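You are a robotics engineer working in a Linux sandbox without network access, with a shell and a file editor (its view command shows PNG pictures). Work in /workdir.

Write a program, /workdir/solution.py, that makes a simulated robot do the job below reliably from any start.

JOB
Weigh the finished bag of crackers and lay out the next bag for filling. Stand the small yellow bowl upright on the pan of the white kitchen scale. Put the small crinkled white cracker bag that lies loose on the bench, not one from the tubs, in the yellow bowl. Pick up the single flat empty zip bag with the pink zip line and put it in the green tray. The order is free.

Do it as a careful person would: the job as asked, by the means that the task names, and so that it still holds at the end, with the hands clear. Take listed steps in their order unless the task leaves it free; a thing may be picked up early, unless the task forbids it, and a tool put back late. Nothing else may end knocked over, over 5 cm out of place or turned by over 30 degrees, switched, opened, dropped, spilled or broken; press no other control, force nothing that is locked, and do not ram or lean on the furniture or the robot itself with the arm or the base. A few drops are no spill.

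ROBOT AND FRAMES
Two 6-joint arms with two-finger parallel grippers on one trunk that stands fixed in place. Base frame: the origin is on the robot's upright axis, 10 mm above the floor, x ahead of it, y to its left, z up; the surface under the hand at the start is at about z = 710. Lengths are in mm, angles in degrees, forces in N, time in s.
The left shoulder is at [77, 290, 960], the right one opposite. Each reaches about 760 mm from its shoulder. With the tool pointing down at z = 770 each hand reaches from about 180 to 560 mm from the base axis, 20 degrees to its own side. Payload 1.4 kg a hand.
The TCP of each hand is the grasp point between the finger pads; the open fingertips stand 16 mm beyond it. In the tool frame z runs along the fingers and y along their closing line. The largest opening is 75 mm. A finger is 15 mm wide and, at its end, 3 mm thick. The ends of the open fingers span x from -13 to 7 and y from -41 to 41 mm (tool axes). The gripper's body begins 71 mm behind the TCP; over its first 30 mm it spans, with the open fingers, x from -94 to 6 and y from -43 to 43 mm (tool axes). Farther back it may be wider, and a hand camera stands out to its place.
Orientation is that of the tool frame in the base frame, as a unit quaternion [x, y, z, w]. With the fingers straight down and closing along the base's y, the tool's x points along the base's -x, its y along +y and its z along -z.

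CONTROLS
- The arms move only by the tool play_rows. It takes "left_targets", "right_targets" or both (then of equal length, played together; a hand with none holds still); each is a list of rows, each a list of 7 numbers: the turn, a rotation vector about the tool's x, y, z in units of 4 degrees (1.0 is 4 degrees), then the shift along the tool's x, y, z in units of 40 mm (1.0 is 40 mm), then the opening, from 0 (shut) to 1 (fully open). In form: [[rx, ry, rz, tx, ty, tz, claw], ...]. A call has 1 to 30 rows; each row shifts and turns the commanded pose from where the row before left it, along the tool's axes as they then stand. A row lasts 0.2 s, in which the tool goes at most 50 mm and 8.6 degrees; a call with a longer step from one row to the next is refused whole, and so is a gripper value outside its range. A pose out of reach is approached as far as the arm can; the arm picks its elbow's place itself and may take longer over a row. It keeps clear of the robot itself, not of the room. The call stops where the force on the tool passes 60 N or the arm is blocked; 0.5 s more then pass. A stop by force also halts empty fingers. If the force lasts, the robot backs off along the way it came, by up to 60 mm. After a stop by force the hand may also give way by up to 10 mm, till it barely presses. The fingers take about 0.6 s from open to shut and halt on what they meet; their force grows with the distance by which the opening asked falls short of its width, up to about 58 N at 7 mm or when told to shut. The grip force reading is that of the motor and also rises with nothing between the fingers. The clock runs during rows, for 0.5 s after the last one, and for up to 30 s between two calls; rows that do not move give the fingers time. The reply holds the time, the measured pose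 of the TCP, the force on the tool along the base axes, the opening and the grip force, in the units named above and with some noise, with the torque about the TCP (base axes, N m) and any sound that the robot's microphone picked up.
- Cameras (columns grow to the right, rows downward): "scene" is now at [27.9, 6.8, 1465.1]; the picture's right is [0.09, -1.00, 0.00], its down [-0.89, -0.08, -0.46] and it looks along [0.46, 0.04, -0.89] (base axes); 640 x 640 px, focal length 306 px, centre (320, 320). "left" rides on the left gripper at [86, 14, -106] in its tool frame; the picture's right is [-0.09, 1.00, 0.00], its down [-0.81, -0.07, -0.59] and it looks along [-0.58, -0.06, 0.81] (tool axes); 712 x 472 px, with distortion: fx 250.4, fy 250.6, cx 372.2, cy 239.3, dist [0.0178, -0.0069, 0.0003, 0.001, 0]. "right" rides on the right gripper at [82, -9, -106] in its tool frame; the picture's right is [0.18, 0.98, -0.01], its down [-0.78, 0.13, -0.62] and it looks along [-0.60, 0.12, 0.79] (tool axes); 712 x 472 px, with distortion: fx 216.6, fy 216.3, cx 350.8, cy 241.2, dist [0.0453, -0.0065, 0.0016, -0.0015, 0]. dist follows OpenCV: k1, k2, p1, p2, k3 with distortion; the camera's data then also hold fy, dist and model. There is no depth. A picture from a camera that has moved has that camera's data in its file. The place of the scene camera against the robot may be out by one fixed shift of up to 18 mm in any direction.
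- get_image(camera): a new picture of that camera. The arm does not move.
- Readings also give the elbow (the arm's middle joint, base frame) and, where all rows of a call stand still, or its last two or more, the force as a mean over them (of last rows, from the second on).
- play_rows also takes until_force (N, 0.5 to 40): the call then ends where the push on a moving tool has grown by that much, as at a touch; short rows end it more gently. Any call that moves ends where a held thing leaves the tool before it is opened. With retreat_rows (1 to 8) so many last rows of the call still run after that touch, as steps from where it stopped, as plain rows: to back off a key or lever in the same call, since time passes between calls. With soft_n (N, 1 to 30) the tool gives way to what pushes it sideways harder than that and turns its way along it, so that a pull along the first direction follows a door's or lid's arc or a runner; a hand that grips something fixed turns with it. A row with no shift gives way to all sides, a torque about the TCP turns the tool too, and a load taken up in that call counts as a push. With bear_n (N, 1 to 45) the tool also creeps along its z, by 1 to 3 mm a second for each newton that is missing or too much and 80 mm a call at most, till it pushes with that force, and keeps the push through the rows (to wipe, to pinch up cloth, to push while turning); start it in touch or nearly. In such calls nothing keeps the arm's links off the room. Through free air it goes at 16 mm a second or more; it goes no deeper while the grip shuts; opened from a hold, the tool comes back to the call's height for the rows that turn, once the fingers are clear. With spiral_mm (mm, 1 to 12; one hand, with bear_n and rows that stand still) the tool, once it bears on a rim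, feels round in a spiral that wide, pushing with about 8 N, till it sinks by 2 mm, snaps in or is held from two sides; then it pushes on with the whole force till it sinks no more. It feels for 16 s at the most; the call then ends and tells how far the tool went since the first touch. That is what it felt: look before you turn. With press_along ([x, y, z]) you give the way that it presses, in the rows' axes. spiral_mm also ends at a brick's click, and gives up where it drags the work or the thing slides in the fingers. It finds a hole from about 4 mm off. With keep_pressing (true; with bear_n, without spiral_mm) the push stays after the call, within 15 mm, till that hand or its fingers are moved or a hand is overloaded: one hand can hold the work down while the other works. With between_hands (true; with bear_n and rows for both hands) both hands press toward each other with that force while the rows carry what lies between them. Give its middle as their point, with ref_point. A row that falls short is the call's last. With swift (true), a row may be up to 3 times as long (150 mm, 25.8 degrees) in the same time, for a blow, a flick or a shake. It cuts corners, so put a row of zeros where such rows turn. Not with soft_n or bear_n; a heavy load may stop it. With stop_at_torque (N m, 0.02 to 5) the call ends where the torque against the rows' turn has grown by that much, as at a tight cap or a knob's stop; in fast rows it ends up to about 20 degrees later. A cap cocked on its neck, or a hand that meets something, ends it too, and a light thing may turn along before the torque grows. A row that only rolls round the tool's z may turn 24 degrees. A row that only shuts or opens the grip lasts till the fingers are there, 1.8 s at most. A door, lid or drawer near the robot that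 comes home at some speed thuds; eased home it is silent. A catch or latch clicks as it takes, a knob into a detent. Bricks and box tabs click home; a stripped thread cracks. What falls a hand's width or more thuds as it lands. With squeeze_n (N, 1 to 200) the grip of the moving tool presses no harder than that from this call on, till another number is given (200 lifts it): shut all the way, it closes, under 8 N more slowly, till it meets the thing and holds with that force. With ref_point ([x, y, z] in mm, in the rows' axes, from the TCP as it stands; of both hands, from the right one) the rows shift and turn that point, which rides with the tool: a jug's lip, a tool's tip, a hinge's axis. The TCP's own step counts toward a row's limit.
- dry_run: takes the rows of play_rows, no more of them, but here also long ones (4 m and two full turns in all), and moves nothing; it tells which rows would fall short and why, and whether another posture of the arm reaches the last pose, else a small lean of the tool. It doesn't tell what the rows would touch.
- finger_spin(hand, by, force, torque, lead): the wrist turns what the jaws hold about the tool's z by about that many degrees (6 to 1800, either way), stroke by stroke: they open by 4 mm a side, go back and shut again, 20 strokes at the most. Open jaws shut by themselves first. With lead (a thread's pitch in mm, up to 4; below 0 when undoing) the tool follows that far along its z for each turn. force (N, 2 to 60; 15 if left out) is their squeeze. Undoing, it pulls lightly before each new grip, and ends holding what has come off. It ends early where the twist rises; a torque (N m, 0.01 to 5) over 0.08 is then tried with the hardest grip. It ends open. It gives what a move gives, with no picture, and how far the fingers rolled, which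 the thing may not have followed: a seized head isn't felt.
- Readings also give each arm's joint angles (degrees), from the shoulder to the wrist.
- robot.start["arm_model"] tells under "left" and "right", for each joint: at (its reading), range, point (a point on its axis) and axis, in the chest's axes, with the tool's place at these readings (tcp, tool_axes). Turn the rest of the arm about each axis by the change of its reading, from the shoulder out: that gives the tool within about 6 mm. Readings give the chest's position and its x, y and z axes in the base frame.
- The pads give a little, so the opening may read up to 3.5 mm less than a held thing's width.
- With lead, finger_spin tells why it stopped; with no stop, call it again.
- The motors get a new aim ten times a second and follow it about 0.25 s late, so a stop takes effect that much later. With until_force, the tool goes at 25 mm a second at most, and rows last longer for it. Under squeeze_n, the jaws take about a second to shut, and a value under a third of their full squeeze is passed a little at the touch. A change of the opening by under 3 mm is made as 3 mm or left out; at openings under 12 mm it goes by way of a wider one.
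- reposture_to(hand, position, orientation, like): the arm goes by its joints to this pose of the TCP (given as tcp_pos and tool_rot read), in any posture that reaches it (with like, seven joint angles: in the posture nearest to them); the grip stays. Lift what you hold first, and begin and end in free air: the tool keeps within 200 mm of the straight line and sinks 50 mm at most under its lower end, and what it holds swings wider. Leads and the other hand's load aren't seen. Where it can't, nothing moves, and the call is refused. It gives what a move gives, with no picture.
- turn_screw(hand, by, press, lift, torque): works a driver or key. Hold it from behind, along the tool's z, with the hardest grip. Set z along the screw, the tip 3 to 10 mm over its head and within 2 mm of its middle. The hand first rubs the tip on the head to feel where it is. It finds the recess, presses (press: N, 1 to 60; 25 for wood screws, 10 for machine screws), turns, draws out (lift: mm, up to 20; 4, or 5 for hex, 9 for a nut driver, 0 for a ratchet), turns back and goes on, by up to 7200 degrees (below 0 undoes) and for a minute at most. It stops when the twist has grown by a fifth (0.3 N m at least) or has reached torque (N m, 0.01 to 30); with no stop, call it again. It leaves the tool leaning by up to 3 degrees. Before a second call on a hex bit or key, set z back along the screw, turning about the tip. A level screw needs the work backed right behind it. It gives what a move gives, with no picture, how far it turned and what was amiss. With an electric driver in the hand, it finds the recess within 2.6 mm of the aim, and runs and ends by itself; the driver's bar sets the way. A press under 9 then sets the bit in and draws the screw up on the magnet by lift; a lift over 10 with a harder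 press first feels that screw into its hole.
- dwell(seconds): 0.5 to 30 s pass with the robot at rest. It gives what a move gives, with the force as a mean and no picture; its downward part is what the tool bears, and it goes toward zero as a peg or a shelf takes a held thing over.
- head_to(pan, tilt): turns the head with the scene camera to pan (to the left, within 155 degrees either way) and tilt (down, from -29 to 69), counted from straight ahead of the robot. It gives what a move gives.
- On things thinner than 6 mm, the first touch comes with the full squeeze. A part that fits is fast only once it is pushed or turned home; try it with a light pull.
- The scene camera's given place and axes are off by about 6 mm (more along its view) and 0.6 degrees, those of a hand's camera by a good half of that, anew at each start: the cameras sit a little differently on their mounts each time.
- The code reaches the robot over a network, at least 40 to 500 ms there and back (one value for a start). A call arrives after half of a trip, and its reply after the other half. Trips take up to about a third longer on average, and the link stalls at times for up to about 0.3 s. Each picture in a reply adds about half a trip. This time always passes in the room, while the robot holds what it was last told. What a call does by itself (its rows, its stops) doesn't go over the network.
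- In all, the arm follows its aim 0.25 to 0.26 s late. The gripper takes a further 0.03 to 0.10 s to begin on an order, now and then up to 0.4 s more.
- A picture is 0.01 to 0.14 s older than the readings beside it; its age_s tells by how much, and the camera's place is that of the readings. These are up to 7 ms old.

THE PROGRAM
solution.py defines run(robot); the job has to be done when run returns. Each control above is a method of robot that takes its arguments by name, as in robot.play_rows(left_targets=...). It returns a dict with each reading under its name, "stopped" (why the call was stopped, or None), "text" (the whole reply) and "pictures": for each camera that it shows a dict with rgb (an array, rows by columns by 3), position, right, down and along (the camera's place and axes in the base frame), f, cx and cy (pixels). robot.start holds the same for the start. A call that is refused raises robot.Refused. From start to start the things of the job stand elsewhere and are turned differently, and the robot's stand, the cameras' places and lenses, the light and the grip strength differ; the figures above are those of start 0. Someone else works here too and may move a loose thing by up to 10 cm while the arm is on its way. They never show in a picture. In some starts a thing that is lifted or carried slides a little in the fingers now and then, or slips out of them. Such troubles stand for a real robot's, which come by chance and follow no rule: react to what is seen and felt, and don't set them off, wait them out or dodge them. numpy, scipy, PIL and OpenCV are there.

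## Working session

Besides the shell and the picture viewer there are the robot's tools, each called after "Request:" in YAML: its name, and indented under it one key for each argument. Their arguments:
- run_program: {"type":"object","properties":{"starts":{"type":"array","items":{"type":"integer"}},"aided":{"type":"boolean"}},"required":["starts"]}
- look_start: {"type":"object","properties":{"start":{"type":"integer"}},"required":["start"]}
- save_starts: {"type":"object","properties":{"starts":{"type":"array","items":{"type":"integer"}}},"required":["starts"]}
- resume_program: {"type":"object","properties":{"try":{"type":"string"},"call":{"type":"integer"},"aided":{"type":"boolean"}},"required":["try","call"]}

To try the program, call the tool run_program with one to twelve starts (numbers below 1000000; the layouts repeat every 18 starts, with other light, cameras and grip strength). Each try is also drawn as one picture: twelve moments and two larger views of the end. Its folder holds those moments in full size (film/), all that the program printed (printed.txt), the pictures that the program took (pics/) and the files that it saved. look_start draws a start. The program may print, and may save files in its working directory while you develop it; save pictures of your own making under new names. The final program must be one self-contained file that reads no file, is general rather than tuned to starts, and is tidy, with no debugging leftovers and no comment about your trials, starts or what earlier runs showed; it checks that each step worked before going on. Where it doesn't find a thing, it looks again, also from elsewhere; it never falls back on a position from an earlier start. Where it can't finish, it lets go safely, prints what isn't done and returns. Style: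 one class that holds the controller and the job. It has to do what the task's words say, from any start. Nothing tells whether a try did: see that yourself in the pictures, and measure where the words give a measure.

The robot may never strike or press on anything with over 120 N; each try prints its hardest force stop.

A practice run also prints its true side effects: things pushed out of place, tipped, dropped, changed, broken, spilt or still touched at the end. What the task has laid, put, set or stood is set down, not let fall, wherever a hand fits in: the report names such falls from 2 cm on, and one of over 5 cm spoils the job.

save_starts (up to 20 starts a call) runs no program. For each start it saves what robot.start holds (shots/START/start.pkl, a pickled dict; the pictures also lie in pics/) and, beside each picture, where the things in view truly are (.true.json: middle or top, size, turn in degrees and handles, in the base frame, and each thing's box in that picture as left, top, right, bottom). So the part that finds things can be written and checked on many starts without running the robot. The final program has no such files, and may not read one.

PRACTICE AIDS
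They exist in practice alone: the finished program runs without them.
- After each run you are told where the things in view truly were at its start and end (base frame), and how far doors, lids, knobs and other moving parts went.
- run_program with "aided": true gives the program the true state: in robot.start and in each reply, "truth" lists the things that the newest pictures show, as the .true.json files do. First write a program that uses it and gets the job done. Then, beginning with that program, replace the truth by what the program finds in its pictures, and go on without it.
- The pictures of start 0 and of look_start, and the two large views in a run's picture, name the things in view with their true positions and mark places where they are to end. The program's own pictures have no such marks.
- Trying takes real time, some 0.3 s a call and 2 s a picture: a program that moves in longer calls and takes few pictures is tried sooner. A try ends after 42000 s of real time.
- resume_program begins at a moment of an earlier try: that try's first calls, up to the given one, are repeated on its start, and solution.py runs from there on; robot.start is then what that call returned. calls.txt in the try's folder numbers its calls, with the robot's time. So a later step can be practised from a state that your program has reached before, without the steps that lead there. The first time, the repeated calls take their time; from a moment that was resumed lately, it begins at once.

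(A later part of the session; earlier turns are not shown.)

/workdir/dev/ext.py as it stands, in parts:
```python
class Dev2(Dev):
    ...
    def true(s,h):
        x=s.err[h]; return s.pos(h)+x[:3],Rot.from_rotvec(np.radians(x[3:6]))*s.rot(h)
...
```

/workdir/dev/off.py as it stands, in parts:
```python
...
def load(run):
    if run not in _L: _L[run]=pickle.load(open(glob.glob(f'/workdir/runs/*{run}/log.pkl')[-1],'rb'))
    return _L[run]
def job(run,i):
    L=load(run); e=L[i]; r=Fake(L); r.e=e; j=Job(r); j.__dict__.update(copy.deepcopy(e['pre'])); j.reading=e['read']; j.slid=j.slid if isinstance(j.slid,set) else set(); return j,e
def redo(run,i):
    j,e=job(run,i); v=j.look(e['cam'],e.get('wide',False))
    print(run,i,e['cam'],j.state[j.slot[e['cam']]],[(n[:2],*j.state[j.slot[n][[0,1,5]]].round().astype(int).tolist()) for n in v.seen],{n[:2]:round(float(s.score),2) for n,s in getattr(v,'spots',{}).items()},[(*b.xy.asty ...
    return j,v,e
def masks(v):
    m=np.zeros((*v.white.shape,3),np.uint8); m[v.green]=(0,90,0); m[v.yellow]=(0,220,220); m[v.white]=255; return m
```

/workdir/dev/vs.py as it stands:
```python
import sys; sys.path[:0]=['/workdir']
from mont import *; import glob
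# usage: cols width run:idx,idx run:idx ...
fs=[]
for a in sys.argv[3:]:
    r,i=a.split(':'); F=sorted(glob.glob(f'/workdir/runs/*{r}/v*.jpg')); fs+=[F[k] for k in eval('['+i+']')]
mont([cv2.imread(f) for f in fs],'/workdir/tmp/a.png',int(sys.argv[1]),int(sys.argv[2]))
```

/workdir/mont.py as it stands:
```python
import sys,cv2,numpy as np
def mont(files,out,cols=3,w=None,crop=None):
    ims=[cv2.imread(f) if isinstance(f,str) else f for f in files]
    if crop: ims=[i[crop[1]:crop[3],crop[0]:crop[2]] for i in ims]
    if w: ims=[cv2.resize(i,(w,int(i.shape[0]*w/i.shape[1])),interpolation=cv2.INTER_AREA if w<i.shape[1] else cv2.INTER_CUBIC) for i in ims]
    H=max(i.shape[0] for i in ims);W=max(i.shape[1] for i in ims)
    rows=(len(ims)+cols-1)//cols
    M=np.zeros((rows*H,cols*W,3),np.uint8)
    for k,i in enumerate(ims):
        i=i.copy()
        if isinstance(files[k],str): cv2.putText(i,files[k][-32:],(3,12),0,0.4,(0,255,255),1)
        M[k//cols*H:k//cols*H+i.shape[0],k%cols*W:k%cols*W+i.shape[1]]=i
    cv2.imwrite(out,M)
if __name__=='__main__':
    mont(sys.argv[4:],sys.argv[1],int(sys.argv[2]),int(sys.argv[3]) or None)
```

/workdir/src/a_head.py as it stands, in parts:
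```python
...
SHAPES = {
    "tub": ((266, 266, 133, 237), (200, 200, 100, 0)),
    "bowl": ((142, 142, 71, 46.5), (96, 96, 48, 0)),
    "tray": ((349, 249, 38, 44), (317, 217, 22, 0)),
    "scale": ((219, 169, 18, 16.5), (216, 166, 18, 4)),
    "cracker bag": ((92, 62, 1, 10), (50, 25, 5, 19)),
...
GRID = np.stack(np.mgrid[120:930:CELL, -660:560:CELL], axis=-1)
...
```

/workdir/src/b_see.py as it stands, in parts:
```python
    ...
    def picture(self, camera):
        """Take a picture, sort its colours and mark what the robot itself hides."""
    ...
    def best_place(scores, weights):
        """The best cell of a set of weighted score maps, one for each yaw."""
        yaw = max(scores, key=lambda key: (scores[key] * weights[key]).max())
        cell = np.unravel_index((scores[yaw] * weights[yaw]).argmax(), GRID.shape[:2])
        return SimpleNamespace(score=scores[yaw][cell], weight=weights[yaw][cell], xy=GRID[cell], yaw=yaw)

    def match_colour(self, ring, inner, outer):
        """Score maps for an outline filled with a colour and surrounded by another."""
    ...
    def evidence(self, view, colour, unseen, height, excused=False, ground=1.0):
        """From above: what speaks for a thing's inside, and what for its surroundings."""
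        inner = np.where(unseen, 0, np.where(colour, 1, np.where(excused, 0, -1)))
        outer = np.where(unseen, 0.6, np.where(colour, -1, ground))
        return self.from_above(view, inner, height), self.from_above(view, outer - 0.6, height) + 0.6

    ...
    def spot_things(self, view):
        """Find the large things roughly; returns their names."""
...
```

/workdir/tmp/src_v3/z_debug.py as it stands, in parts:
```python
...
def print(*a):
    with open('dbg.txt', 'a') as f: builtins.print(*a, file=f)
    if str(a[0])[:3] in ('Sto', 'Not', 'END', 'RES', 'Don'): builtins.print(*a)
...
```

```bash
cd /workdir && cat src/d_job.py src/z_debug.py; cat dev/off.py; cat dev/xbase.py; cat tmp/x1.py; cat dev/sm.sh
```

```text
    # --------------------------------------------------------------- the steps

    def approach(self, name):
        """Bring an open hand to just over a thing, following it if it has been moved."""
        grip = self.plan(name, SIDES)
        self.tried.append(grip)
        hand, heights = grip.hand, [HOVER, CLOSE]
        for _ in range(8):
            self.gap[hand] = grip.gap
            pos, rot = self.grip_pose(grip)
            self.travel(hand, pos - heights[0] * rot[:, 2], rot, within=heights[0] / 8)
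            if name not in self.look(hand).seen:
                raise RuntimeError(f"the {name} is not where it was")
            new_pos, new_rot = self.grip_pose(grip)
            if self.cramped(grip):
                self.rise(hand, HOVER + FINGERTIP)
                grip, heights = self.plan(name, [hand]), [HOVER, CLOSE]
            elif np.linalg.norm(new_pos - pos) > 14 or np.linalg.norm(self.degrees(new_rot @ rot.T)) > 8:
                self.rise(hand, HOVER + FINGERTIP)
                heights = [HOVER, CLOSE]
            elif heights.pop(0) == CLOSE:
                return grip
        raise RuntimeError(f"the {name} does not keep still")

    def slide(self, grip):
        """Draw a bag into the open under the fingertips."""
        pos, rot = self.grip_pose(grip)
        way = self.way_out(grip.name)
        self.move(grip.hand, pos + 5 * UP, rot, step=8, within=2)
        self.press(grip.hand, 6 if grip.name in self.slid else 3, pos + way, rot, grip.gap)
        self.slid.add(grip.name)
        self.state[self.slot[grip.name][:2]] += way[:2]

    def pinch(self, grip):
        """Pinch up a fold of the zip bag.

        If only one fingertip bears on the film, it pushes the bag away under the other one;
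        that one is then tilted down for the next try.
        """
        hand = grip.hand
        for force in (7, 9, 11, 11):
            pos, rot = self.grip_pose(grip)
            self.move(hand, pos + 5 * UP, rot, step=8, within=1.5, rounds=4)
            self.press(hand, force, pos, rot, 0)
            if self.reading[f"{hand}_finger_gap"] > LEAST_HOLD:
                return
            if grip.name in self.look(hand).seen:
                pushed = (self.grip_pose(grip)[0] - self.pose(hand)[0]) @ rot[:, 1]
                grip.axes = grip.axes @ self.turn(x=np.clip(pushed / 5, -2.5, 2.5))
            self.rise(hand, CLOSE + FINGERTIP, step=8)
            self.fingers(hand, grip.gap)
            if grip.name not in self.look(hand).seen or self.cramped(grip):
                break
        raise RuntimeError(f"the {grip.name} could not be pinched")

    def take(self, grip):
        """Grip a thing and lift it a little."""
        name, hand = grip.name, grip.hand
        if name == "zip bag":
            self.pinch(grip)
        else:
            self.move(hand, *self.grip_pose(grip), step=8, within=2, rounds=4)
        self.handled.add(name)
        self.load, grip.home = grip, self.frame(name)[0]
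        if name == "cracker bag":
            self.fingers(hand, CRACKER_GAP, stages=3)
        elif name == "bowl":
            self.fingers(hand, 0, squeeze=25)
        if name in BAGS:
            self.cov[self.slot[name][6:], self.slot[name][6:]] += 10 ** 2
            self.rough[name] = 3.0
        self.rise(hand, grip.offset[2] + 28, step=8)

    def in_fingers(self, view):
        """Whether the load is held well. The cracker bag is too soft to feel, so it is seen."""
        if self.load.name != "cracker bag":
            return self.reading[f"{self.load.hand}_finger_gap"] > LEAST_HOLD
        pos, rot = self.pose(self.load.hand)
        patch = np.array(list(product(range(-25, 1, 5), range(-15, 16, 5), [8])))
        pixels = self.project(view, pos + patch @ rot.T).T[::-1]
        return map_coordinates(view.white.view(np.uint8), pixels, order=0).mean() > 0.4

    def check_load(self):
        """See that the load is still held; returns what else the hand's camera shows."""
        view = self.look(self.load.hand)
        if not self.in_fingers(view):
            raise RuntimeError(f"the {self.load.name} is not held")
        if self.holds("bowl"):
            self.follow_bowl(view)
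        return view.seen

    def best_put(self):
        """The pose that sets the load down, and the first pose on the way there."""
        grip = self.load
        cost, pos, rots = self.puts(grip, self.pose(grip.hand)[1], self.endings(grip.name))
        for k in np.argsort(cost)[:min(12, np.isfinite(cost).sum())]:
            poses = self.route(grip.hand, pos[k] + CARRY[grip.name] * UP, rots[k], then=[(pos[k], rots[k])])
            if poses:
                return pos[k], rots[k], poses[0]
        raise RuntimeError(f"there is no clear way to the {GOALS[grip.name]}")

    def carry_height(self):
        """How high over the bench the hand must be for its load to clear the goal's edge."""
        name, hang = self.load.name, self.load.offset[2]
        if name == "bowl":  # it may have sagged in the fingers
            foot = self.placed(name, self.contour(SHAPES[name][1]))
            hang = self.pose(self.load.hand)[0][2] - foot[:, 2].min()
        return self.state[self.slot[GOALS[name]][2]] + FLOORS[GOALS[name]] + CARRY[name] + hang

    def carry(self):
        """Take the load low over the bench to its goal, checking both on the way."""
        name, hand = self.load.name, self.load.hand
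        stood_aside = False
        for _ in range(12):
            seen = self.look("scene").seen + self.check_load()
            self.rise(hand, self.carry_height(), step=10)
            pos, rot, toward = self.best_put()
            here = self.pose(hand)
            left = max(np.linalg.norm(pos[:2] - here[0][:2]), 2 * np.linalg.norm(self.degrees(rot @ here[1].T)))
            if left > 14:
                stop, turned = self.between(here, toward, 1 + int(left / 130))[0]
                self.move(hand, np.r_[stop[:2], max(stop[2], toward[0][2])], turned, step=20, within=6)
            elif GOALS[name] in seen or stood_aside:
                return pos, rot
            else:
                self.travel(hand, here[0] + [-30, 110 * SIDES[hand], 0], here[1])
                stood_aside = True
                if GOALS[name] not in self.look("scene", wide=True).seen:
                    break
        raise RuntimeError(f"the {GOALS[name]} is not where it was")

    def put(self, pos, rot):
        """Lower the load till it rests, and let it go."""
        name, hand = self.load.name, self.load.hand
        self.move(hand, pos + CARRY[name] / 2 * UP, rot, step=10, within=5, rounds=3)
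        self.move(hand, pos, rot, step=6, within=4, rounds=2)
        self.release()

    def release(self):
        """Open the fingers and draw them out; from a flat bag they go straight up, not to drag it."""
        name, hand = self.load.name, self.load.hand
        self.carry_along()
        foot = self.frame(name)[0]
        self.assume(name, [*foot[:2], self.rest_height(name, foot), 0, 0], [15, 15, 1, 1, 1])
        self.load = None
        self.fingers(hand, DROP_GAP[name], stages=4)
        pos, rot = self.pose(hand)
        self.move(hand, pos + 45 * (UP if name == "zip bag" else -rot[:, 2]), rot, step=8, within=12)

    def carry_back(self):
        """Take the load to the first free place on the way it came."""
        foot = self.held_frame()[0]
        pos, rot = self.pose(self.load.hand)
        for place in np.linspace(foot, self.load.home, 12):
            if all(self.outside(other, place) > 65 for other in self.known - {self.load.name}):
                break
        self.move(self.load.hand, pos + (place - foot) * [1, 1, 0], rot, step=15)

    def let_go(self):
        """Set down what a hand may still hold, and open it."""
        grip = self.load
        held = self.in_fingers(self.look(grip.hand))
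        if held or grip.name == "cracker bag":
            self.attempt(self.carry_back)
            foot = self.held_frame()[0]
            pos, rot = self.pose(grip.hand)
            # A bag that has slipped may hang at the fingertips or lie under them.
            drop = foot[2] - self.state[0] - self.rest_height(grip.name, foot) - (2 if held else 22)
            self.attempt(self.move, grip.hand, pos - drop * UP, rot, step=8, within=5, rounds=2)
        self.release()

    # ----------------------------------------------------------------- the job

    def attempt(self, action, *args, **options):
        """Do a step as far as it goes."""
        try:
            action(*args, **options)
        except (RuntimeError, self.robot.Refused) as trouble:
            print(f"Stopped a step: {trouble}")

    def prepare(self):
        """Face the bench, park the hands and find how their cameras sit."""
        self.reading = self.robot.head_to(pan=0, tilt=64)
        for hand in SIDES:
            first = self.picture(hand)
            self.attempt(self.park, hand)
            self.calibrate(hand, [first, self.picture(hand)])

    def survey(self):
        """Look over the bench, also with the hands if the head misses a thing; returns what was seen."""
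        seen = set(self.look("scene", wide=True).seen)
        for hand, x, y, yaw in LOOKOUTS:
            if len(seen) < len(SHAPES):
                self.gap[hand] = FULL_GAP
                self.attempt(self.travel, hand, np.array([x, y, self.state[0] + 250]), self.tool(yaw), within=30)
                seen.update(self.look(hand, wide=True).seen)
                self.attempt(self.park, hand)
        return seen

    def deliver(self, name):
        """Bring a thing to its goal, or first to where it can be gripped."""
        grip = self.approach(name)
        if grip.slide:
            self.slide(grip)
        else:
            self.take(grip)
            self.put(*self.carry())

    def in_place(self, name):
        foot = self.frame(name)[0]
        if name == "bowl":
            return np.linalg.norm(foot[:2] - self.pan()[:2]) < 22
        return self.outside(GOALS[name], foot) < -40

    def work(self):
        self.prepare()
        tries = dict.fromkeys(GOALS, 0)
        while True:
            seen = self.survey()
            sighted = [name for name in GOALS if {name, GOALS[name]} <= seen]
            ready = [name for name in sighted if not self.in_place(name) and tries[name] < MOST_TRIES]
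            if not ready:
                break
            # Two tries each, in turn. The zip bag has more room once the others are gone.
            name = min(ready, key=lambda other: tries[other] // 2 + (other == "zip bag"))
            tries[name] += 1
            self.attempt(self.deliver, name)
            if self.load:
                self.attempt(self.let_go)
            for hand in SIDES:
                self.attempt(self.park, hand)
        for name, goal in GOALS.items():
            if name not in sighted or not self.in_place(name):
                print(f"Not done: the {name} is not seen at the {goal}.")


def run(robot):
    Job(robot).work()


import pickle, time
np.set_printoptions(precision=1, suppress=True, linewidth=200)
TN = {'bowl': 'small yellow bowl', 'scale': 'kitchen scale', 'cracker bag': 'fresh cracker bag', 'zip bag': 'empty zip bag', 'tray': 'green tray'}
import builtins
def print(*a):
    with open('dbg.txt', 'a') as f: builtins.print(*a, file=f)
    if str(a[0])[:3] in ('Sto', 'Not', 'END', 'RES', 'Don'): builtins.print(*a)
class Spy:
    def __init__(s, robot):
        s.r = robot; s.start = robot.start; s.Refused = robot.Refused; s.truth = {}; s.tr(robot.start); s.calls = 0
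    def tr(s, r):
        for o in r.get('truth', []): s.truth[o['name']] = o
    def __getattr__(s, n):
        def f(**k):
            r = getattr(s.r, n)(**k); s.tr(r); s.last = r; s.calls += 1
            if n == 'dry_run' and 'short' in r['text']: print('   dry:', r['text'][27:110])
            return r
        return f
class Dbg(Job):
    n = 0
    def __init__(s, r): super().__init__(r); s.log = []
    def ypr(s, R):
        e = Rotation.from_matrix(R @ s.turn(y=180)).as_euler('ZXY', degrees=True); return np.array([e[0], -e[2], -e[1]]).round(0)
    def look(s, camera, wide=False):
        import copy
        pre = {k: copy.deepcopy(v) for k, v in s.__dict__.items() if k not in ('robot', 'log', 'reading')}
        v = super().look(camera, wide); pic = s.robot.last['pictures'][camera]
        s.log.append(dict(cam=camera, wide=wide, pic=pic, pre=pre, read={k: x for k, x in s.reading.items() if k not in ('pictures', 'truth', 'text')}, truth=dict(s.robot.truth)))
        im = pic['rgb'][:, :, ::-1].copy()
        cv2.drawContours(im, cv2.findContours(v.hidden.astype(np.uint8), cv2.RETR_LIST, cv2.CHAIN_APPROX_SIMPLE)[0], -1, (120, 60, 0), 1)
        for n in s.known:
            for u in s.project(v, s.placed(n, s.contour(SHAPES[n][0])))[::2]:
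                cv2.circle(im, tuple(u.round().astype(int).tolist()), 1, ((0, 0, 255) if n != 'zip bag' else (255, 0, 0)) if n in v.seen else (0, 255, 255), -1)
        if camera == 'scene': im = cv2.resize(im[110:428, 80:560], (712, 472))
        cv2.putText(im, f'{s.n} {camera}', (3, 20), 0, .7, (0, 255, 255), 2); cv2.imwrite(f'v{s.n:03d}.jpg', im)
        t = f"{s.reading['time']:.0f} LOOK {s.n} {camera} z{s.state[0]:.0f} e{s.state[s.slot[camera]]}"
        for n in v.seen:
            x = s.state[s.slot[n]]; t += f" {n[:2]}({x[0]:.0f},{x[1]:.0f},{x[5]:.0f}" + (f" h{x[2]:.0f} t{x[3]:.0f},{x[4]:.0f}" if abs(x[2:5]).max() > 2 else '') + ')'
        print(t); s.n += 1
        return v
    def move(s, hand, pos, rot, *a, **k):
        c = s.robot.calls
        try: super().move(hand, pos, rot, *a, **k)
        finally:
            p, R = s.pose(hand); print(f"  mv {hand[0]} {(pos - s.state[0] * UP).round(0)} {s.ypr(rot)} x{s.robot.calls - c} err {p - pos} {s.degrees(R @ rot.T)} F{np.round(s.reading[hand + '_wrist_force'])} g{s.reading[hand + '_finger_gap']}")
    def press(s, hand, *a, **k):
        p = s.pose(hand)[0]; super().press(hand, *a, **k); print('  press', a[0], a[3], s.ypr(a[2]), s.pose(hand)[0] - p, 'z', (s.pose(hand)[0][2] - s.state[0]).round(1), s.ypr(s.pose(hand)[1]), s.reading[hand + '_wrist_force'], 'g', s.reading[hand + '_finger_gap'])
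    def follow_bowl(s, v):
        super().follow_bowl(v); print('  bowl', s.state[s.slot['bowl'][:5]], 'off', s.load.offset)

    def fingers(s, hand, gap, *a, **k):
        super().fingers(hand, gap, *a, **k); print('  fingers', gap, s.reading[hand + '_finger_gap'], s.reading[hand + '_grasp_force'])
    def plan(s, name, hands, *a, **k):
        t = time.time(); g = super().plan(name, hands, *a, **k); p, R = s.grip_pose(g)
        print(f'PLAN {name} {"SLIDE " * g.slide}{g.hand} cost {g.cost:.1f} off {g.offset} ypr {s.ypr(R)} loc {s.ypr(g.axes)}', {n[:2]: int(r[0]) for n, r in s.room(g.hand, p[None], R[None], g.gap).items() if r[0] < 60}, f'{time.time() - t:.1f}s'); return g
    def calibrate(s, hand, v):
        super().calibrate(hand, v); print('MOUNT', hand, s.mount[hand])
def run(robot):
    j = Dbg(Spy(robot))
    try: j.work()
    finally:
        print('END time', j.reading['time'], 'calls', j.robot.calls); pickle.dump(j.log, open('log.pkl', 'wb'))
import sys; sys.path[:0]=['/workdir','/workdir/dev']
import pickle,glob,time,numpy as np,cv2
from mont import mont
exec(''.join(open(f'/workdir/src/{n}.py').read() for n in('a_head','b_see','c_move','d_job')))
np.set_printoptions(precision=1,suppress=True,linewidth=200)
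def truth(T):
    o={}
    for k,n in(('bowl','small yellow bowl'),('scale','kitchen scale'),('cracker bag','fresh cracker bag')): o[k]=np.array([*T[n]['centre'][:2],T[n].get('yaw',0)+90])
    C=np.array(T['empty zip bag']['own_corners']); e=C[2]+C[3]-C[0]-C[1]; o['zip bag']=np.array([*C.mean(0)[:2],np.degrees(np.arctan2(e[1],e[0]))])
    t=T['green tray']; o['tray']=np.array([*t.get('top',t.get('centre'))[:2],t.get('yaw',0)])
    return o,T['small yellow bowl']['foot_top_z'][0]
class Fake:
    def __init__(s,L): s.start=L[0]['read']
    def get_image(s,camera): return {'pictures':{camera:s.e['pic']}}
def draw(j,v,rgb):
    im=rgb[:,:,::-1].copy(); im[v.hidden]=im[v.hidden]//2+np.uint8([60,0,0])
    for n in j.known:
        for r in SHAPES[n][:1+(n=='tub')]:
            for u in j.project(v,j.placed(n,j.contour(r)))[::2]: cv2.circle(im,tuple(u.round().astype(int).tolist()),1,((0,0,255) if n!='zip bag' else (255,0,0)) if n in v.seen else (0,255,255),-1)
    return im
def replay(f,cb):
    L=pickle.load(open(f,'rb'))['log']; r=Fake(L); j=Job(r)
    for i,e in enumerate(L):
        r.e=e; j.reading=e['read']; v=j.look(e['cam']); cb(j,v,e,i,L)
import copy
def truth_fit(j,v,T,z):
    k=copy.copy(j); k.state=j.state.copy(); c=k.slot[v.camera]
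    names=[n for n in T if n!='tray']; ref=[n for n in v.seen if n in names]
    if ref: k.state[c[:2]]+=np.mean([T[n][:2]-k.state[k.slot[n][:2]] for n in ref],0)
    k.state[c[2]]+=z-k.state[0]; k.state[0]=z
    for n in T: k.state[k.slot[n]]=[*T[n][:2],0,0,0,T[n][2],0,0]
    for span in(10,7,5,3,3,3):
        cover={n:k.silhouette(v,n,1) for n in list(T)+['tub']}; H=np.diag([.003]*3+[.03]*3); g=-H@k.state[c]
        for n in names:
            fo=k.edges(v,n,np.any([v.hidden]+[cover[o] for o in cover if o!=n and n!='bowl'],0),span)
            if len(fo[0])<5: continue
            m=k.misfit(v,n,*fo); J=np.zeros((len(m),6))
            for a,i in enumerate(c):
                k.state[i]+=.01; J[:,a]=(k.misfit(v,n,*fo)-m)/.01; k.state[i]-=.01
            w=1/(1+(m/span*4)**2); H+=J.T*w@J; g-=J.T*w@m
        k.state[c]+=np.linalg.solve(H,g)
    return k
_L={}
def load(run):
    if run not in _L: _L[run]=pickle.load(open(glob.glob(f'/workdir/runs/*{run}/log.pkl')[-1],'rb'))
    return _L[run]
def job(run,i):
    L=load(run); e=L[i]; r=Fake(L); r.e=e; j=Job(r); j.__dict__.update(copy.deepcopy(e['pre'])); j.reading=e['read']; j.slid=j.slid if isinstance(j.slid,set) else set(); return j,e
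def redo(run,i):
    j,e=job(run,i); v=j.look(e['cam'],e.get('wide',False))
    print(run,i,e['cam'],j.state[j.slot[e['cam']]],[(n[:2],*j.state[j.slot[n][[0,1,5]]].round().astype(int).tolist()) for n in v.seen],{n[:2]:round(float(s.score),2) for n,s in getattr(v,'spots',{}).items()},[(*b.xy.astype(int).tolist(),b.yaw,round(float(b.score),2),round(float(b.pink),3)) for b in v.bags])
    return j,v,e
def masks(v):
    m=np.zeros((*v.white.shape,3),np.uint8); m[v.green]=(0,90,0); m[v.yellow]=(0,220,220); m[v.white]=255; return m

import copy
def restore(robot, run, i):
    L = pickle.load(open(f'/workdir/runs/{run}/log.pkl', 'rb'))
    j = Dbg(Spy(robot)); j.__dict__.update(copy.deepcopy(L[i]['pre'])); j.n = 0; j.reading = L[i]['read']
    return j
def zt(j, tag, cam='right'):
    r = j.robot.get_image(camera=cam); cv2.imwrite(f'x{j.n:03d}.jpg', r['pictures'][cam]['rgb'][130:330, 220:480, ::-1]); j.n += 1
    C = np.array(j.robot.truth['empty zip bag']['own_corners']); p, R = j.pose('right')
    print('RES', tag, 'bag', C.mean(0), 'yaw %.0f' % np.degrees(np.arctan2(*(C[2] + C[3] - C[0] - C[1])[1::-1])), 'tip', p + R @ [5, 0, 16] - j.state[0] * UP, j.ypr(R), 'g', j.reading['right_finger_gap'], np.round(j.reading['right_wrist_force']), 'open', j.robot.truth['empty zip bag']['lies_open'], j.robot.truth['empty zip bag']['top_z'])

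import copy
def restore(robot, run, i):
    L = pickle.load(open(f'/workdir/runs/{run}/log.pkl', 'rb'))
    j = Dbg(Spy(robot)); j.__dict__.update(copy.deepcopy(L[i]['pre'])); j.n = 0; j.reading = L[i]['read']
    return j
def zt(j, tag, cam='right'):
    r = j.robot.get_image(camera=cam); cv2.imwrite(f'x{j.n:03d}.jpg', r['pictures'][cam]['rgb'][130:330, 220:480, ::-1]); j.n += 1
    C = np.array(j.robot.truth['empty zip bag']['own_corners']); p, R = j.pose('right')
    print('RES', tag, 'bag', C.mean(0), 'yaw %.0f' % np.degrees(np.arctan2(*(C[2] + C[3] - C[0] - C[1])[1::-1])), 'tip', p + R @ [5, 0, 16] - j.state[0] * UP, j.ypr(R), 'g', j.reading['right_finger_gap'], np.round(j.reading['right_wrist_force']), 'open', j.robot.truth['empty zip bag']['lies_open'], j.robot.truth['empty zip bag']['top_z'])
def run(robot):
    j = restore(robot, '034_start2030', 21)
    zt(j, 'pinched')
    for h in (28, 44, 70):
        j.rise('right', h, step=8); zt(j, 'up')
# summary of a batch
for d in /workdir/runs/$1_*; do echo "== $d"; grep -E "^(PLAN|Stop|Not|END|Trace|[A-Za-z]*Error)|${2:-XXXX}" $d/dbg.txt | cut -c1-${3:-150}; echo "dry fails $(grep -c dry: $d/dbg.txt)"; done
```

```bash
cd /workdir && cp -r src tmp/src_v4 && ls runs | tail -16; head -c 3500 runs/034_start2023/dbg.txt; grep -c LOOK runs/034_start2023/dbg.txt; grep -n "scene" runs/034_start2023/dbg.txt | head -12 | cut -c1-220
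```

```text
033_start2019
033_start2020
033_start2021
034_start2019
034_start2022
034_start2023
034_start2024
034_start2025
034_start2026
034_start2027
034_start2028
034_start2029
034_start2030
034_start2031
034_start2037
035_start2030
  mv l [270. 460. 285.] [-0.  0. -0.] x1 err [-1.  -1.7 -0.9] [ 0.1  0.5 -0.1] F[-4. -3. -4.] g74.9
MOUNT left [ 3.  -1.6 -3. ]
  mv r [ 270. -460.  285.] [-0.  0. -0.] x1 err [-3.6 -2.   0. ] [-0.7  0.3 -0.5] F[-4.  3. -3.] g74.9
MOUNT right [-4.   2.4  3. ]
7 LOOK 0 scene z726 e[ 6.7 -0.5 -5.1 -0.2  0.2  0. ] bo(380,96,-88) tu(731,-11,-90) sc(802,-161,52) tr(637,-381,-51) cr(504,-57,-25) zi(533,-190,76)
PLAN cracker bag right cost 7.3 off [-12.    0.   19.5] ypr [-25.  24.  -0.] loc [-0. 24. -0.] {'be': 49, 'bo': 11, 'tu': 36, 'cr': 6} 1.8s
  mv r [462. -37.  97.] [-25.  24.  -0.] x1 err [-1.4  5.4  8.8] [ 1.3 -0.3  0.9] F[-8. -8.  0.] g74.9
14 LOOK 1 right z720 e[ 0.6 -1.8  2.8  1.5 -0.9 -1.5] sc(820,-163,75) cr(503,-53,-25) zi(533,-186,76)
  mv r [482. -43.  45.] [-25.  24.   0.] x1 err [-0.9 -0.2  0.5] [-0.2 -0.  -0.3] F[-7. -6.  1.] g74.9
19 LOOK 2 right z720 e[-0.7 -1.5  1.9  1.9 -0.9 -1.4] cr(503,-53,-25)
  mv r [492. -48.  19.] [-25.  24.   0.] x1 err [ 0.8 -0.7  0.2] [-0.2  0.1 -0.2] F[-9. -5.  2.] g74.9
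  fingers 44.0 44.2 0.5
  mv r [494. -49.  47.] [-25.  24.  -0.] x2 err [2.2 0.7 4.3] [ 0.2 -0.5  0.2] F[ 9.  7. -3.] g44.2
28 LOOK 3 scene z720 e[ 6.3  2.7 -9.8 -0.2  0.4  0.1] bo(378,100,-87) tu(730,-6,-90) tr(637,-378,-51)
28 LOOK 4 right z720 e[-1.  -1.5  2.2  1.6 -1.5 -1.3] zi(533,-186,76)
  mv r [496. -48.  80.] [-25.  25.  -0.] x1 err [-0.7 -0.3 -2.9] [-0.2  0.3  0.1] F[ 1. -0. -3.] g44.2
  mv r [431.  24.  80.] [-5. 25.  0.] x1 err [ 3.4 -1.9  3.3] [-0.1 -0.5 -0.6] F[ 0.  1. -1.] g44.2
37 LOOK 5 scene z720 e[ 6.7  3.2 -9.8 -0.3  0.4  0.1] bo(378,100,-86) tu(729,-6,-90) sc(800,-156,52) tr(637,-378,-51)
37 LOOK 6 right z720 e[-1.6 -2.2 -0.2  1.3 -1.6 -1.5] bo(378,100,-84) sc(800,-157,52) zi(532,-186,76)
  mv r [367.  97.  81.] [15. 24. -0.] x2 err [-1.2  0.7 -0.6] [0.  0.1 0.3] F[-7. -9.  0.] g44.2
44 LOOK 7 scene z720 e[ 6.9  2.8 -9.4 -0.2  0.4  0.1] tu(729,-7,-90) sc(800,-156,52) tr(636,-378,-51)
44 LOOK 8 right z720 e[-1.6 -1.9 -0.2  1.6 -1.3 -1.1] sc(764,-231,133)
  mv r [368.  94.  81.] [30. 24. -0.] x2 err [-0.2  0.9  1.7] [0.2 0.1 0.3] F[ 2.  4. -1.] g44.2
51 LOOK 9 scene z720 e[ 7.   2.8 -9.3 -0.2  0.5  0.1] tu(729,-7,-90) sc(802,-155,50) tr(636,-378,-51)
51 LOOK 10 right z720 e[-1.5 -1.7 -0.   1.8 -1.3 -0.7]
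  mv r [338. -15.  82.] [31. 24. -0.] x1 err [2.  2.5 1.6] [-0.1 -0.5 -0.3] F[ 3.  4. -1.] g44.2
57 LOOK 11 scene z720 e[ 7.6  3.2 -9.  -0.3  0.5  0.1] bo(378,99,-83) tu(728,-7,-90) sc(801,-155,50) tr(636,-378,-51)
57 LOOK 12 scene z720 e[ 8.   3.5 -8.8 -0.3  0.6  0.2] bo(378,99,-82) tu(728,-6,-90) sc(801,-155,50) tr(636,-378,-51)
57 LOOK 13 right z720 e[-3.4 -1.4  5.4  0.5 -0.2 -0.9] bo(378,99,-82) sc(820,-146,26) zi(532,-186,76)
  mv r [368.  93.  81.] [30. 24. -0.] x2 err [-0.5 -0.6 -1.2] [ 0.  -0.3  0. ] F[-3. -6.  0.] g44.2
68 LOOK 14 scene z720 e[ 8.1  3.1 -9.2 -0.3  0.5  0.2] tu(727,-6,-90) sc(807,-151,45) tr(636,-377,-51)
68 LOOK 15 right z720 e[-3.2 -1.1  5.8  0.4 -0.  -0.9]
  mv r [368.  93.  55.] [30. 24. -0.] x2 err [ 0.6  0.2 -1.3] [ 0.2 -0.2 -0.2] F[2. 3. 1.] g44.2
  mv r [368.  93.  29.] [30. 24. -0.] x1 err [-0.9 -0.2 -0.4] [-0.4  0.2 -0.1] F[-1. -1.  1.] g44.2
  fingers 64.0 64.2 0.0
  mv r [352.  84.  68.] [30. 24.  0.] x1 err [ 1.4  0.2 -9.7] [-0.7  0.7  0.2] F[ 4.  4. -3.] g64.2
  mv r [353.  84. 105.] [30. 23.  0.] x1 err [-3.2 -3.5 -3.9] [-0.6  0.3 -0.1] F[ 0. -0. -2.] g64.2
  mv r [ 270. -460.  280.] [-0.  0. -0.] x1 err [-6.   3.  -0.8] [ 1.  -0.8 -0.5] F[-5.  4. -4.] g64.2
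86 LOOK 1645
5:7 LOOK 0 scene z726 e[ 6.7 -0.5 -5.1 -0.2  0.2  0. ] bo(380,96,-88) tu(731,-11,-90) sc(802,-161,52) tr(637,-381,-51) cr(504,-57,-25) zi(533,-190,76)
14:28 LOOK 3 scene z720 e[ 6.3  2.7 -9.8 -0.2  0.4  0.1] bo(378,100,-87) tu(730,-6,-90) tr(637,-378,-51)
18:37 LOOK 5 scene z720 e[ 6.7  3.2 -9.8 -0.3  0.4  0.1] bo(378,100,-86) tu(729,-6,-90) sc(800,-156,52) tr(637,-378,-51)
21:44 LOOK 7 scene z720 e[ 6.9  2.8 -9.4 -0.2  0.4  0.1] tu(729,-7,-90) sc(800,-156,52) tr(636,-378,-51)
24:51 LOOK 9 scene z720 e[ 7.   2.8 -9.3 -0.2  0.5  0.1] tu(729,-7,-90) sc(802,-155,50) tr(636,-378,-51)
27:57 LOOK 11 scene z720 e[ 7.6  3.2 -9.  -0.3  0.5  0.1] bo(378,99,-83) tu(728,-7,-90) sc(801,-155,50) tr(636,-378,-51)
28:57 LOOK 12 scene z720 e[ 8.   3.5 -8.8 -0.3  0.6  0.2] bo(378,99,-82) tu(728,-6,-90) sc(801,-155,50) tr(636,-378,-51)
31:68 LOOK 14 scene z720 e[ 8.1  3.1 -9.2 -0.3  0.5  0.2] tu(727,-6,-90) sc(807,-151,45) tr(636,-377,-51)
39:86 LOOK 16 scene z720 e[ 8.7  3.5 -9.2 -0.3  0.6  0.2] bo(378,95,-80) tu(727,-6,-90) sc(805,-151,45) tr(636,-377,-51) cr(377,91,30 h9 t0,0) zi(532,-187,76)
41:86 LOOK 17 scene z720 e[ 9.1  3.8 -9.  -0.4  0.6  0.2] bo(378,95,-78) tu(726,-7,-90) sc(805,-151,46) tr(636,-378,-51) cr(377,91,30 h9 t0,0) zi(532,-187,76)
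43:86 LOOK 18 scene z720 e[ 9.4  3.9 -8.9 -0.4  0.7  0.2] bo(378,95,-76) tu(726,-7,-90) sc(804,-151,46) tr(636,-378,-51) cr(377,91,30 h9 t0,0) zi(532,-187,76)
45:86 LOOK 19 scene z720 e[ 9.6  4.1 -8.9 -0.4  0.7  0.2] bo(378,95,-74) tu(726,-7,-90) sc(804,-151,46) tr(636,-378,-51) cr(377,91,30 h9 t0,0) zi(532,-187,76)
```

```bash
cd /workdir && python3 dev/vs.py 3 600 034_start2023:0,1,6,8,13,16; python3 - <<'E'
import json
for s in (7,):
    T=json.load(open(f'/workdir/shots/{s}/pics/000_scene.true.json'))
    T=T if isinstance(T,list) else T.get('things',T)
    for o in T: print(o['name'],o.get('centre',o.get('top')),o.get('yaw'))
E
ls runs/034_start2023 | head -5; tail -n 30 runs/034_start2023/printed.txt | cut -c1-300
```

```text
small yellow bowl [379.0, 104.0, 742.0] -88.0
kitchen scale pan [551.0, 192.0, 736.0] 28.0
fresh cracker bag [500.0, -50.0, 728.0] 65.0
weighing bowl [379.0, 104.0, 722.0] -88.0
empty zip bag [531.0, -181.0, 719.0] None
green tray [635.0, -374.0, 722.0] -51.0
mixed cracker bag [629.0, -10.0, 871.0] -91.0
mixed cracker bag [647.0, 63.0, 884.0] -127.0
mixed cracker bag [661.0, -68.0, 899.0] 9.0
kitchen scale [560.0, 176.0, 727.0] 28.0
mixed cracker bag [666.0, 3.0, 916.0] 103.0
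mixed cracker bag [668.0, -87.0, 859.0] 147.0
mixed cracker bag [645.0, 46.0, 819.0] -134.0
hanging edge of the table cloth [488.0, -327.0, 661.0] None
calls.txt
dbg.txt
film
film.png
log.pkl
Stopped a step: no hand has a clear way to take the bowl to the scale
Stopped a step: no hand has a clear way to take the bowl to the scale
Stopped a step: no hand has a clear way to take the bowl to the scale
Stopped a step: no hand has a clear way to take the bowl to the scale
Stopped a step: no hand has a clear way to take the bowl to the scale
Stopped a step: no hand has a clear way to take the bowl to the scale
Stopped a step: no hand has a clear way to take the bowl to the scale
Stopped a step: no hand has a clear way to take the bowl to the scale
Not done: the bowl is not seen at the scale.
END time 271.9 calls 163
```

View /workdir/tmp/a.png

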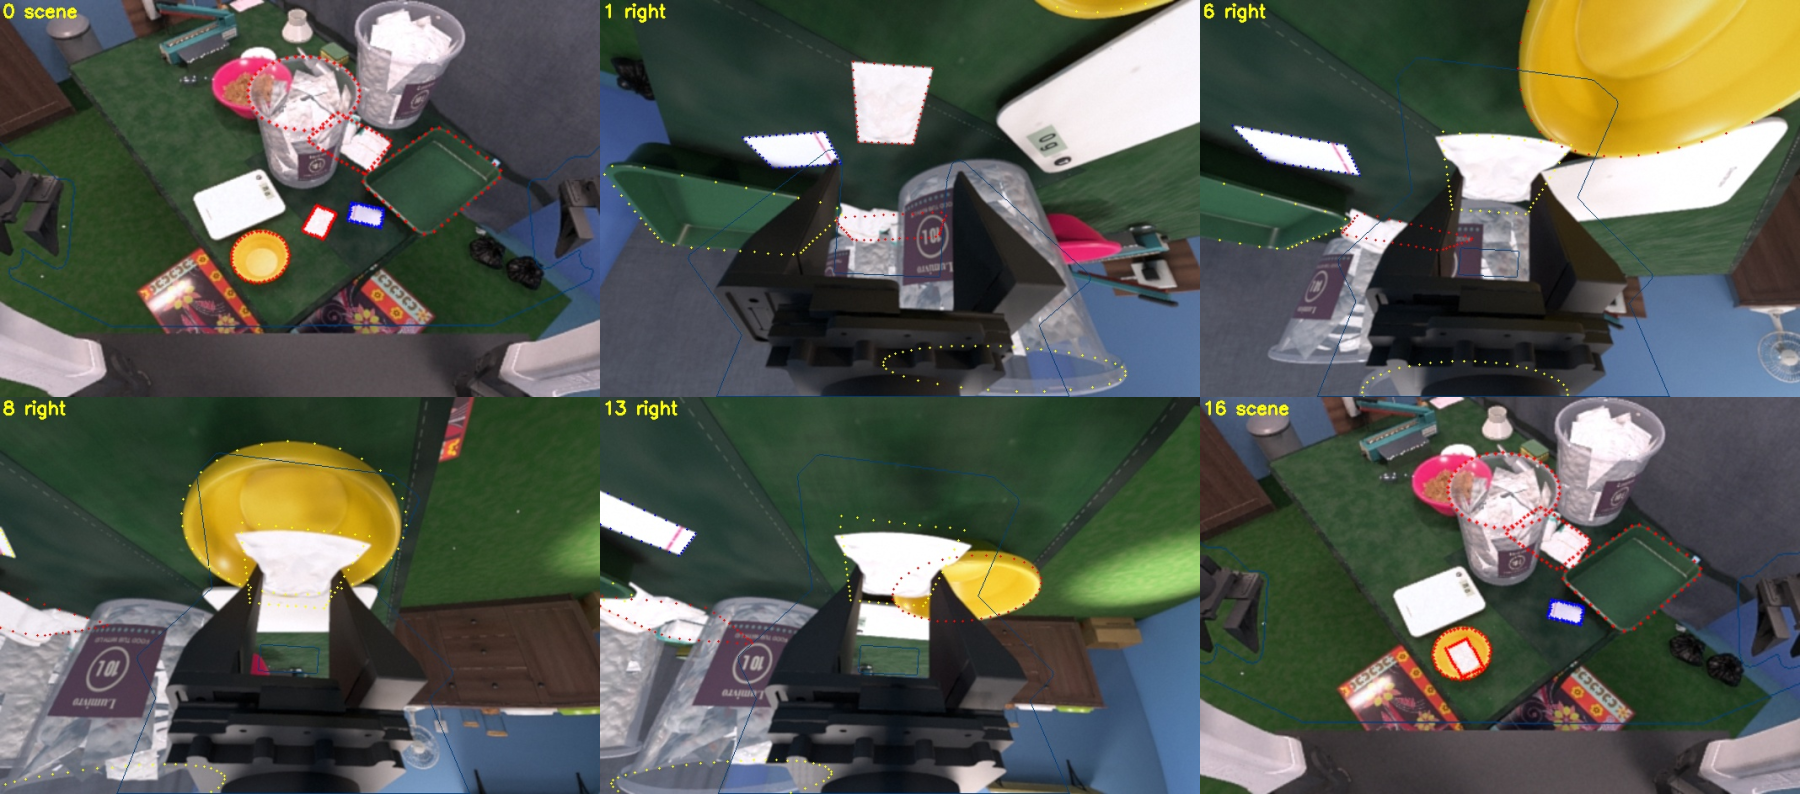

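```bash
cd /workdir && cat > tmp/t.py <<'E'
exec(open('dev/off.py').read())
j,v,e=redo('034_start2023',0)
j,e=job('034_start2023',0)
v=j.picture('scene'); v.wide=True; v.before=j.state.copy()
ring=SHAPES['scale'][0]
inner,outer=j.evidence(v,v.white,v.hidden,16.5,False)
sc=j.match_colour(ring,inner,outer)
b=j.best_place(sc,{y:np.ones(GRID.shape[:2]) for y in sc}); print(b)
print(j.spot_things(v), v.spots)
for n in j.known: print(n,j.state[j.slot[n]])
cv2.imwrite('tmp/a.png',np.hstack([masks(v),e['pic']['rgb'][:,:,::-1]]))
E
python3 tmp/t.py
```

```text
034_start2023 0 scene [ 6.7 -0.5 -5.1 -0.2  0.2  0. ] [('bo', 380, 96, -88), ('tu', 731, -11, -90), ('sc', 802, -161, 52), ('tr', 637, -381, -51), ('cr', 504, -57, -25), ('zi', 533, -190, 76)] {'bo': 0.91, 'tu': 0.48, 'sc': 0.5, 'tr': 0.67} [(540, -189, 70, 0.76, 0.043), (516, -57, -30, 0.53, 0.009), (912, -312, -70, 0.12, 0.009)]
namespace(score=np.float32(0.5156669), weight=np.float64(1.0), xy=array([576., 177.]), yaw=-62)
['bowl', 'tub', 'scale', 'tray'] {'bowl': namespace(score=np.float32(0.9089177), weight=np.float64(0.75), xy=array([387., 102.]), yaw=-90), 'tub': namespace(score=np.float64(0.47758667110921765), weight=np.float64(0.75), xy=array([747.,  -6.]), yaw=-90), 'scale': namespace(score=np.float32(0.49932772), weight=np.float64(0.75), xy=array([ 816., -171.]), yaw=62), 'tray': namespace(score=np.float64(0.674150950485696), weight=np.float64(0.75), xy=array([ 642., -387.]), yaw=-50)}
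scale [ 816. -171.    0.    0.    0.   62.    0.    0.]
bowl [387. 102.   0.   0.   0. -90.   0.   0.]
tub [747.  -6.   0.   0.   0. -90.   0.   0.]
tray [ 642. -387.    0.    0.    0.  -50.    0.    0.]
```

View /workdir/tmp/a.png

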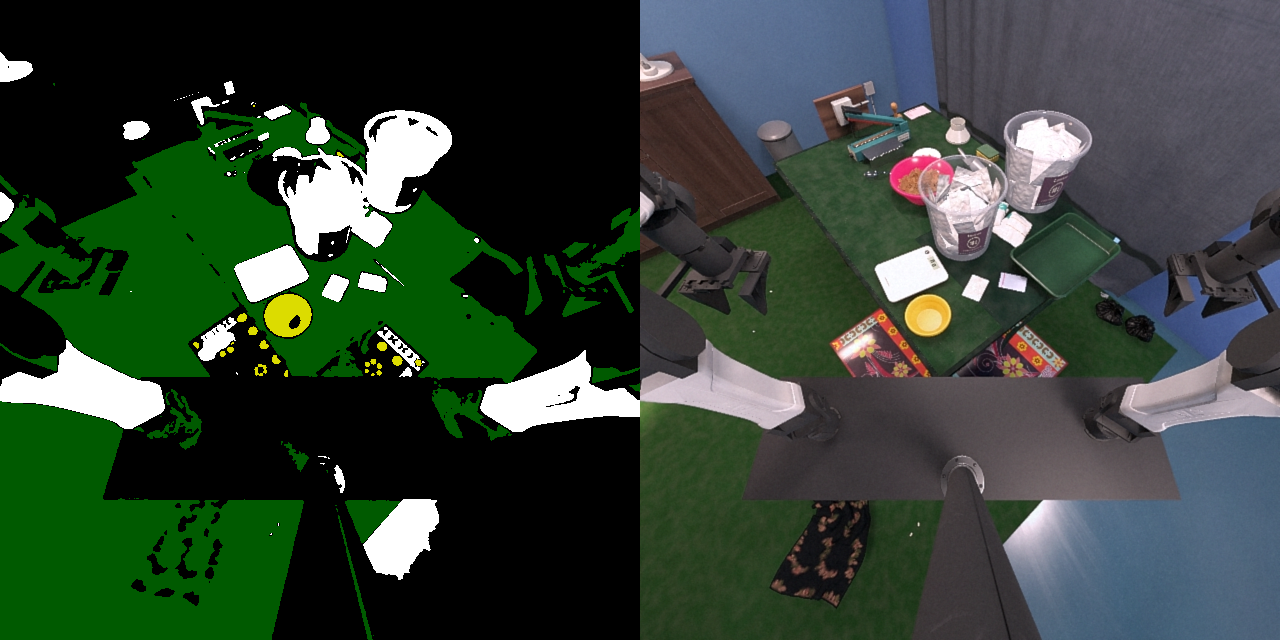

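```bash
cd /workdir && cat > tmp/first.py <<'E'
exec(open('dev/off.py').read())
import os,re
out={}
for d in sorted(glob.glob('runs/0[23]*_start*')):
    r=os.path.basename(d)
    if not os.path.exists(d+'/log.pkl'): continue
    try: L=pickle.load(open(d+'/log.pkl','rb'))
    except Exception as e: continue
    if not isinstance(L,list) or not L or L[0]['cam']!='scene' or L[0]['pre']['known']: continue
    s=int(r.split('start')[1])
    out[s]=(r,L[0])
pickle.dump(out,open('tmp/first.pkl','wb')); print(len(out),sorted(out))
E
python3 tmp/first.py; ls shots | tr '\n' ' '; cat tmp/e3.py
```

```text
65 [18, 19, 22, 23, 24, 25, 26, 27, 28, 29, 31, 32, 33, 34, 35, 36, 37, 38, 39, 40, 41, 42, 43, 44, 45, 46, 47, 56, 57, 66, 108, 109, 110, 111, 112, 113, 114, 115, 116, 117, 118, 119, 120, 121, 122, 123, 124, 125, 2016, 2017, 2018, 2019, 2020, 2021, 2022, 2023, 2024, 2025, 2026, 2027, 2028, 2029, 2030, 2031, 2037]
0 1 10 1000 11 12 13 14 15 16 17 18 19 2 22 3 30 4 48 5 500012 6 7 8 9 exec(open('/workdir/dev/off.py').read())
import re
cv2.setNumThreads(1)
part=int(sys.argv[1]); fs=sorted(glob.glob('/workdir/runs/028*/log.pkl')+glob.glob('/workdir/runs/029*/log.pkl')+glob.glob('/workdir/runs/033*/log.pkl')+glob.glob('/workdir/runs/02[156]*start[246][236]/log.pkl'))[part::2]
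n=0
for f in fs:
    r=f.split('/')[-2]; _L.clear(); L=load(r)
    seen={int(m[1]):set(re.findall(r' (\w\w)\(',m[2])) for m in re.finditer(r'LOOK (\d+) (.*)',open(f.replace('log.pkl','dbg.txt')).read())}
    for i,e in enumerate(L[:-1]):
        c=e['cam']
        if c=='scene': continue
        j,e=job(r,i); v=j.look(c,e['wide']); s=j.slot[c]; d=j.state[s]-L[i+1]['pre']['state'][s]; S={x[:2] for x in v.seen}; n+=1
        if np.linalg.norm(d[:3])>3 or np.linalg.norm(d[3:])>1 or S!=seen[i]: print(r,i,d,'+',S-seen[i],'-',seen[i]-S,flush=True)
print('done',n)
```

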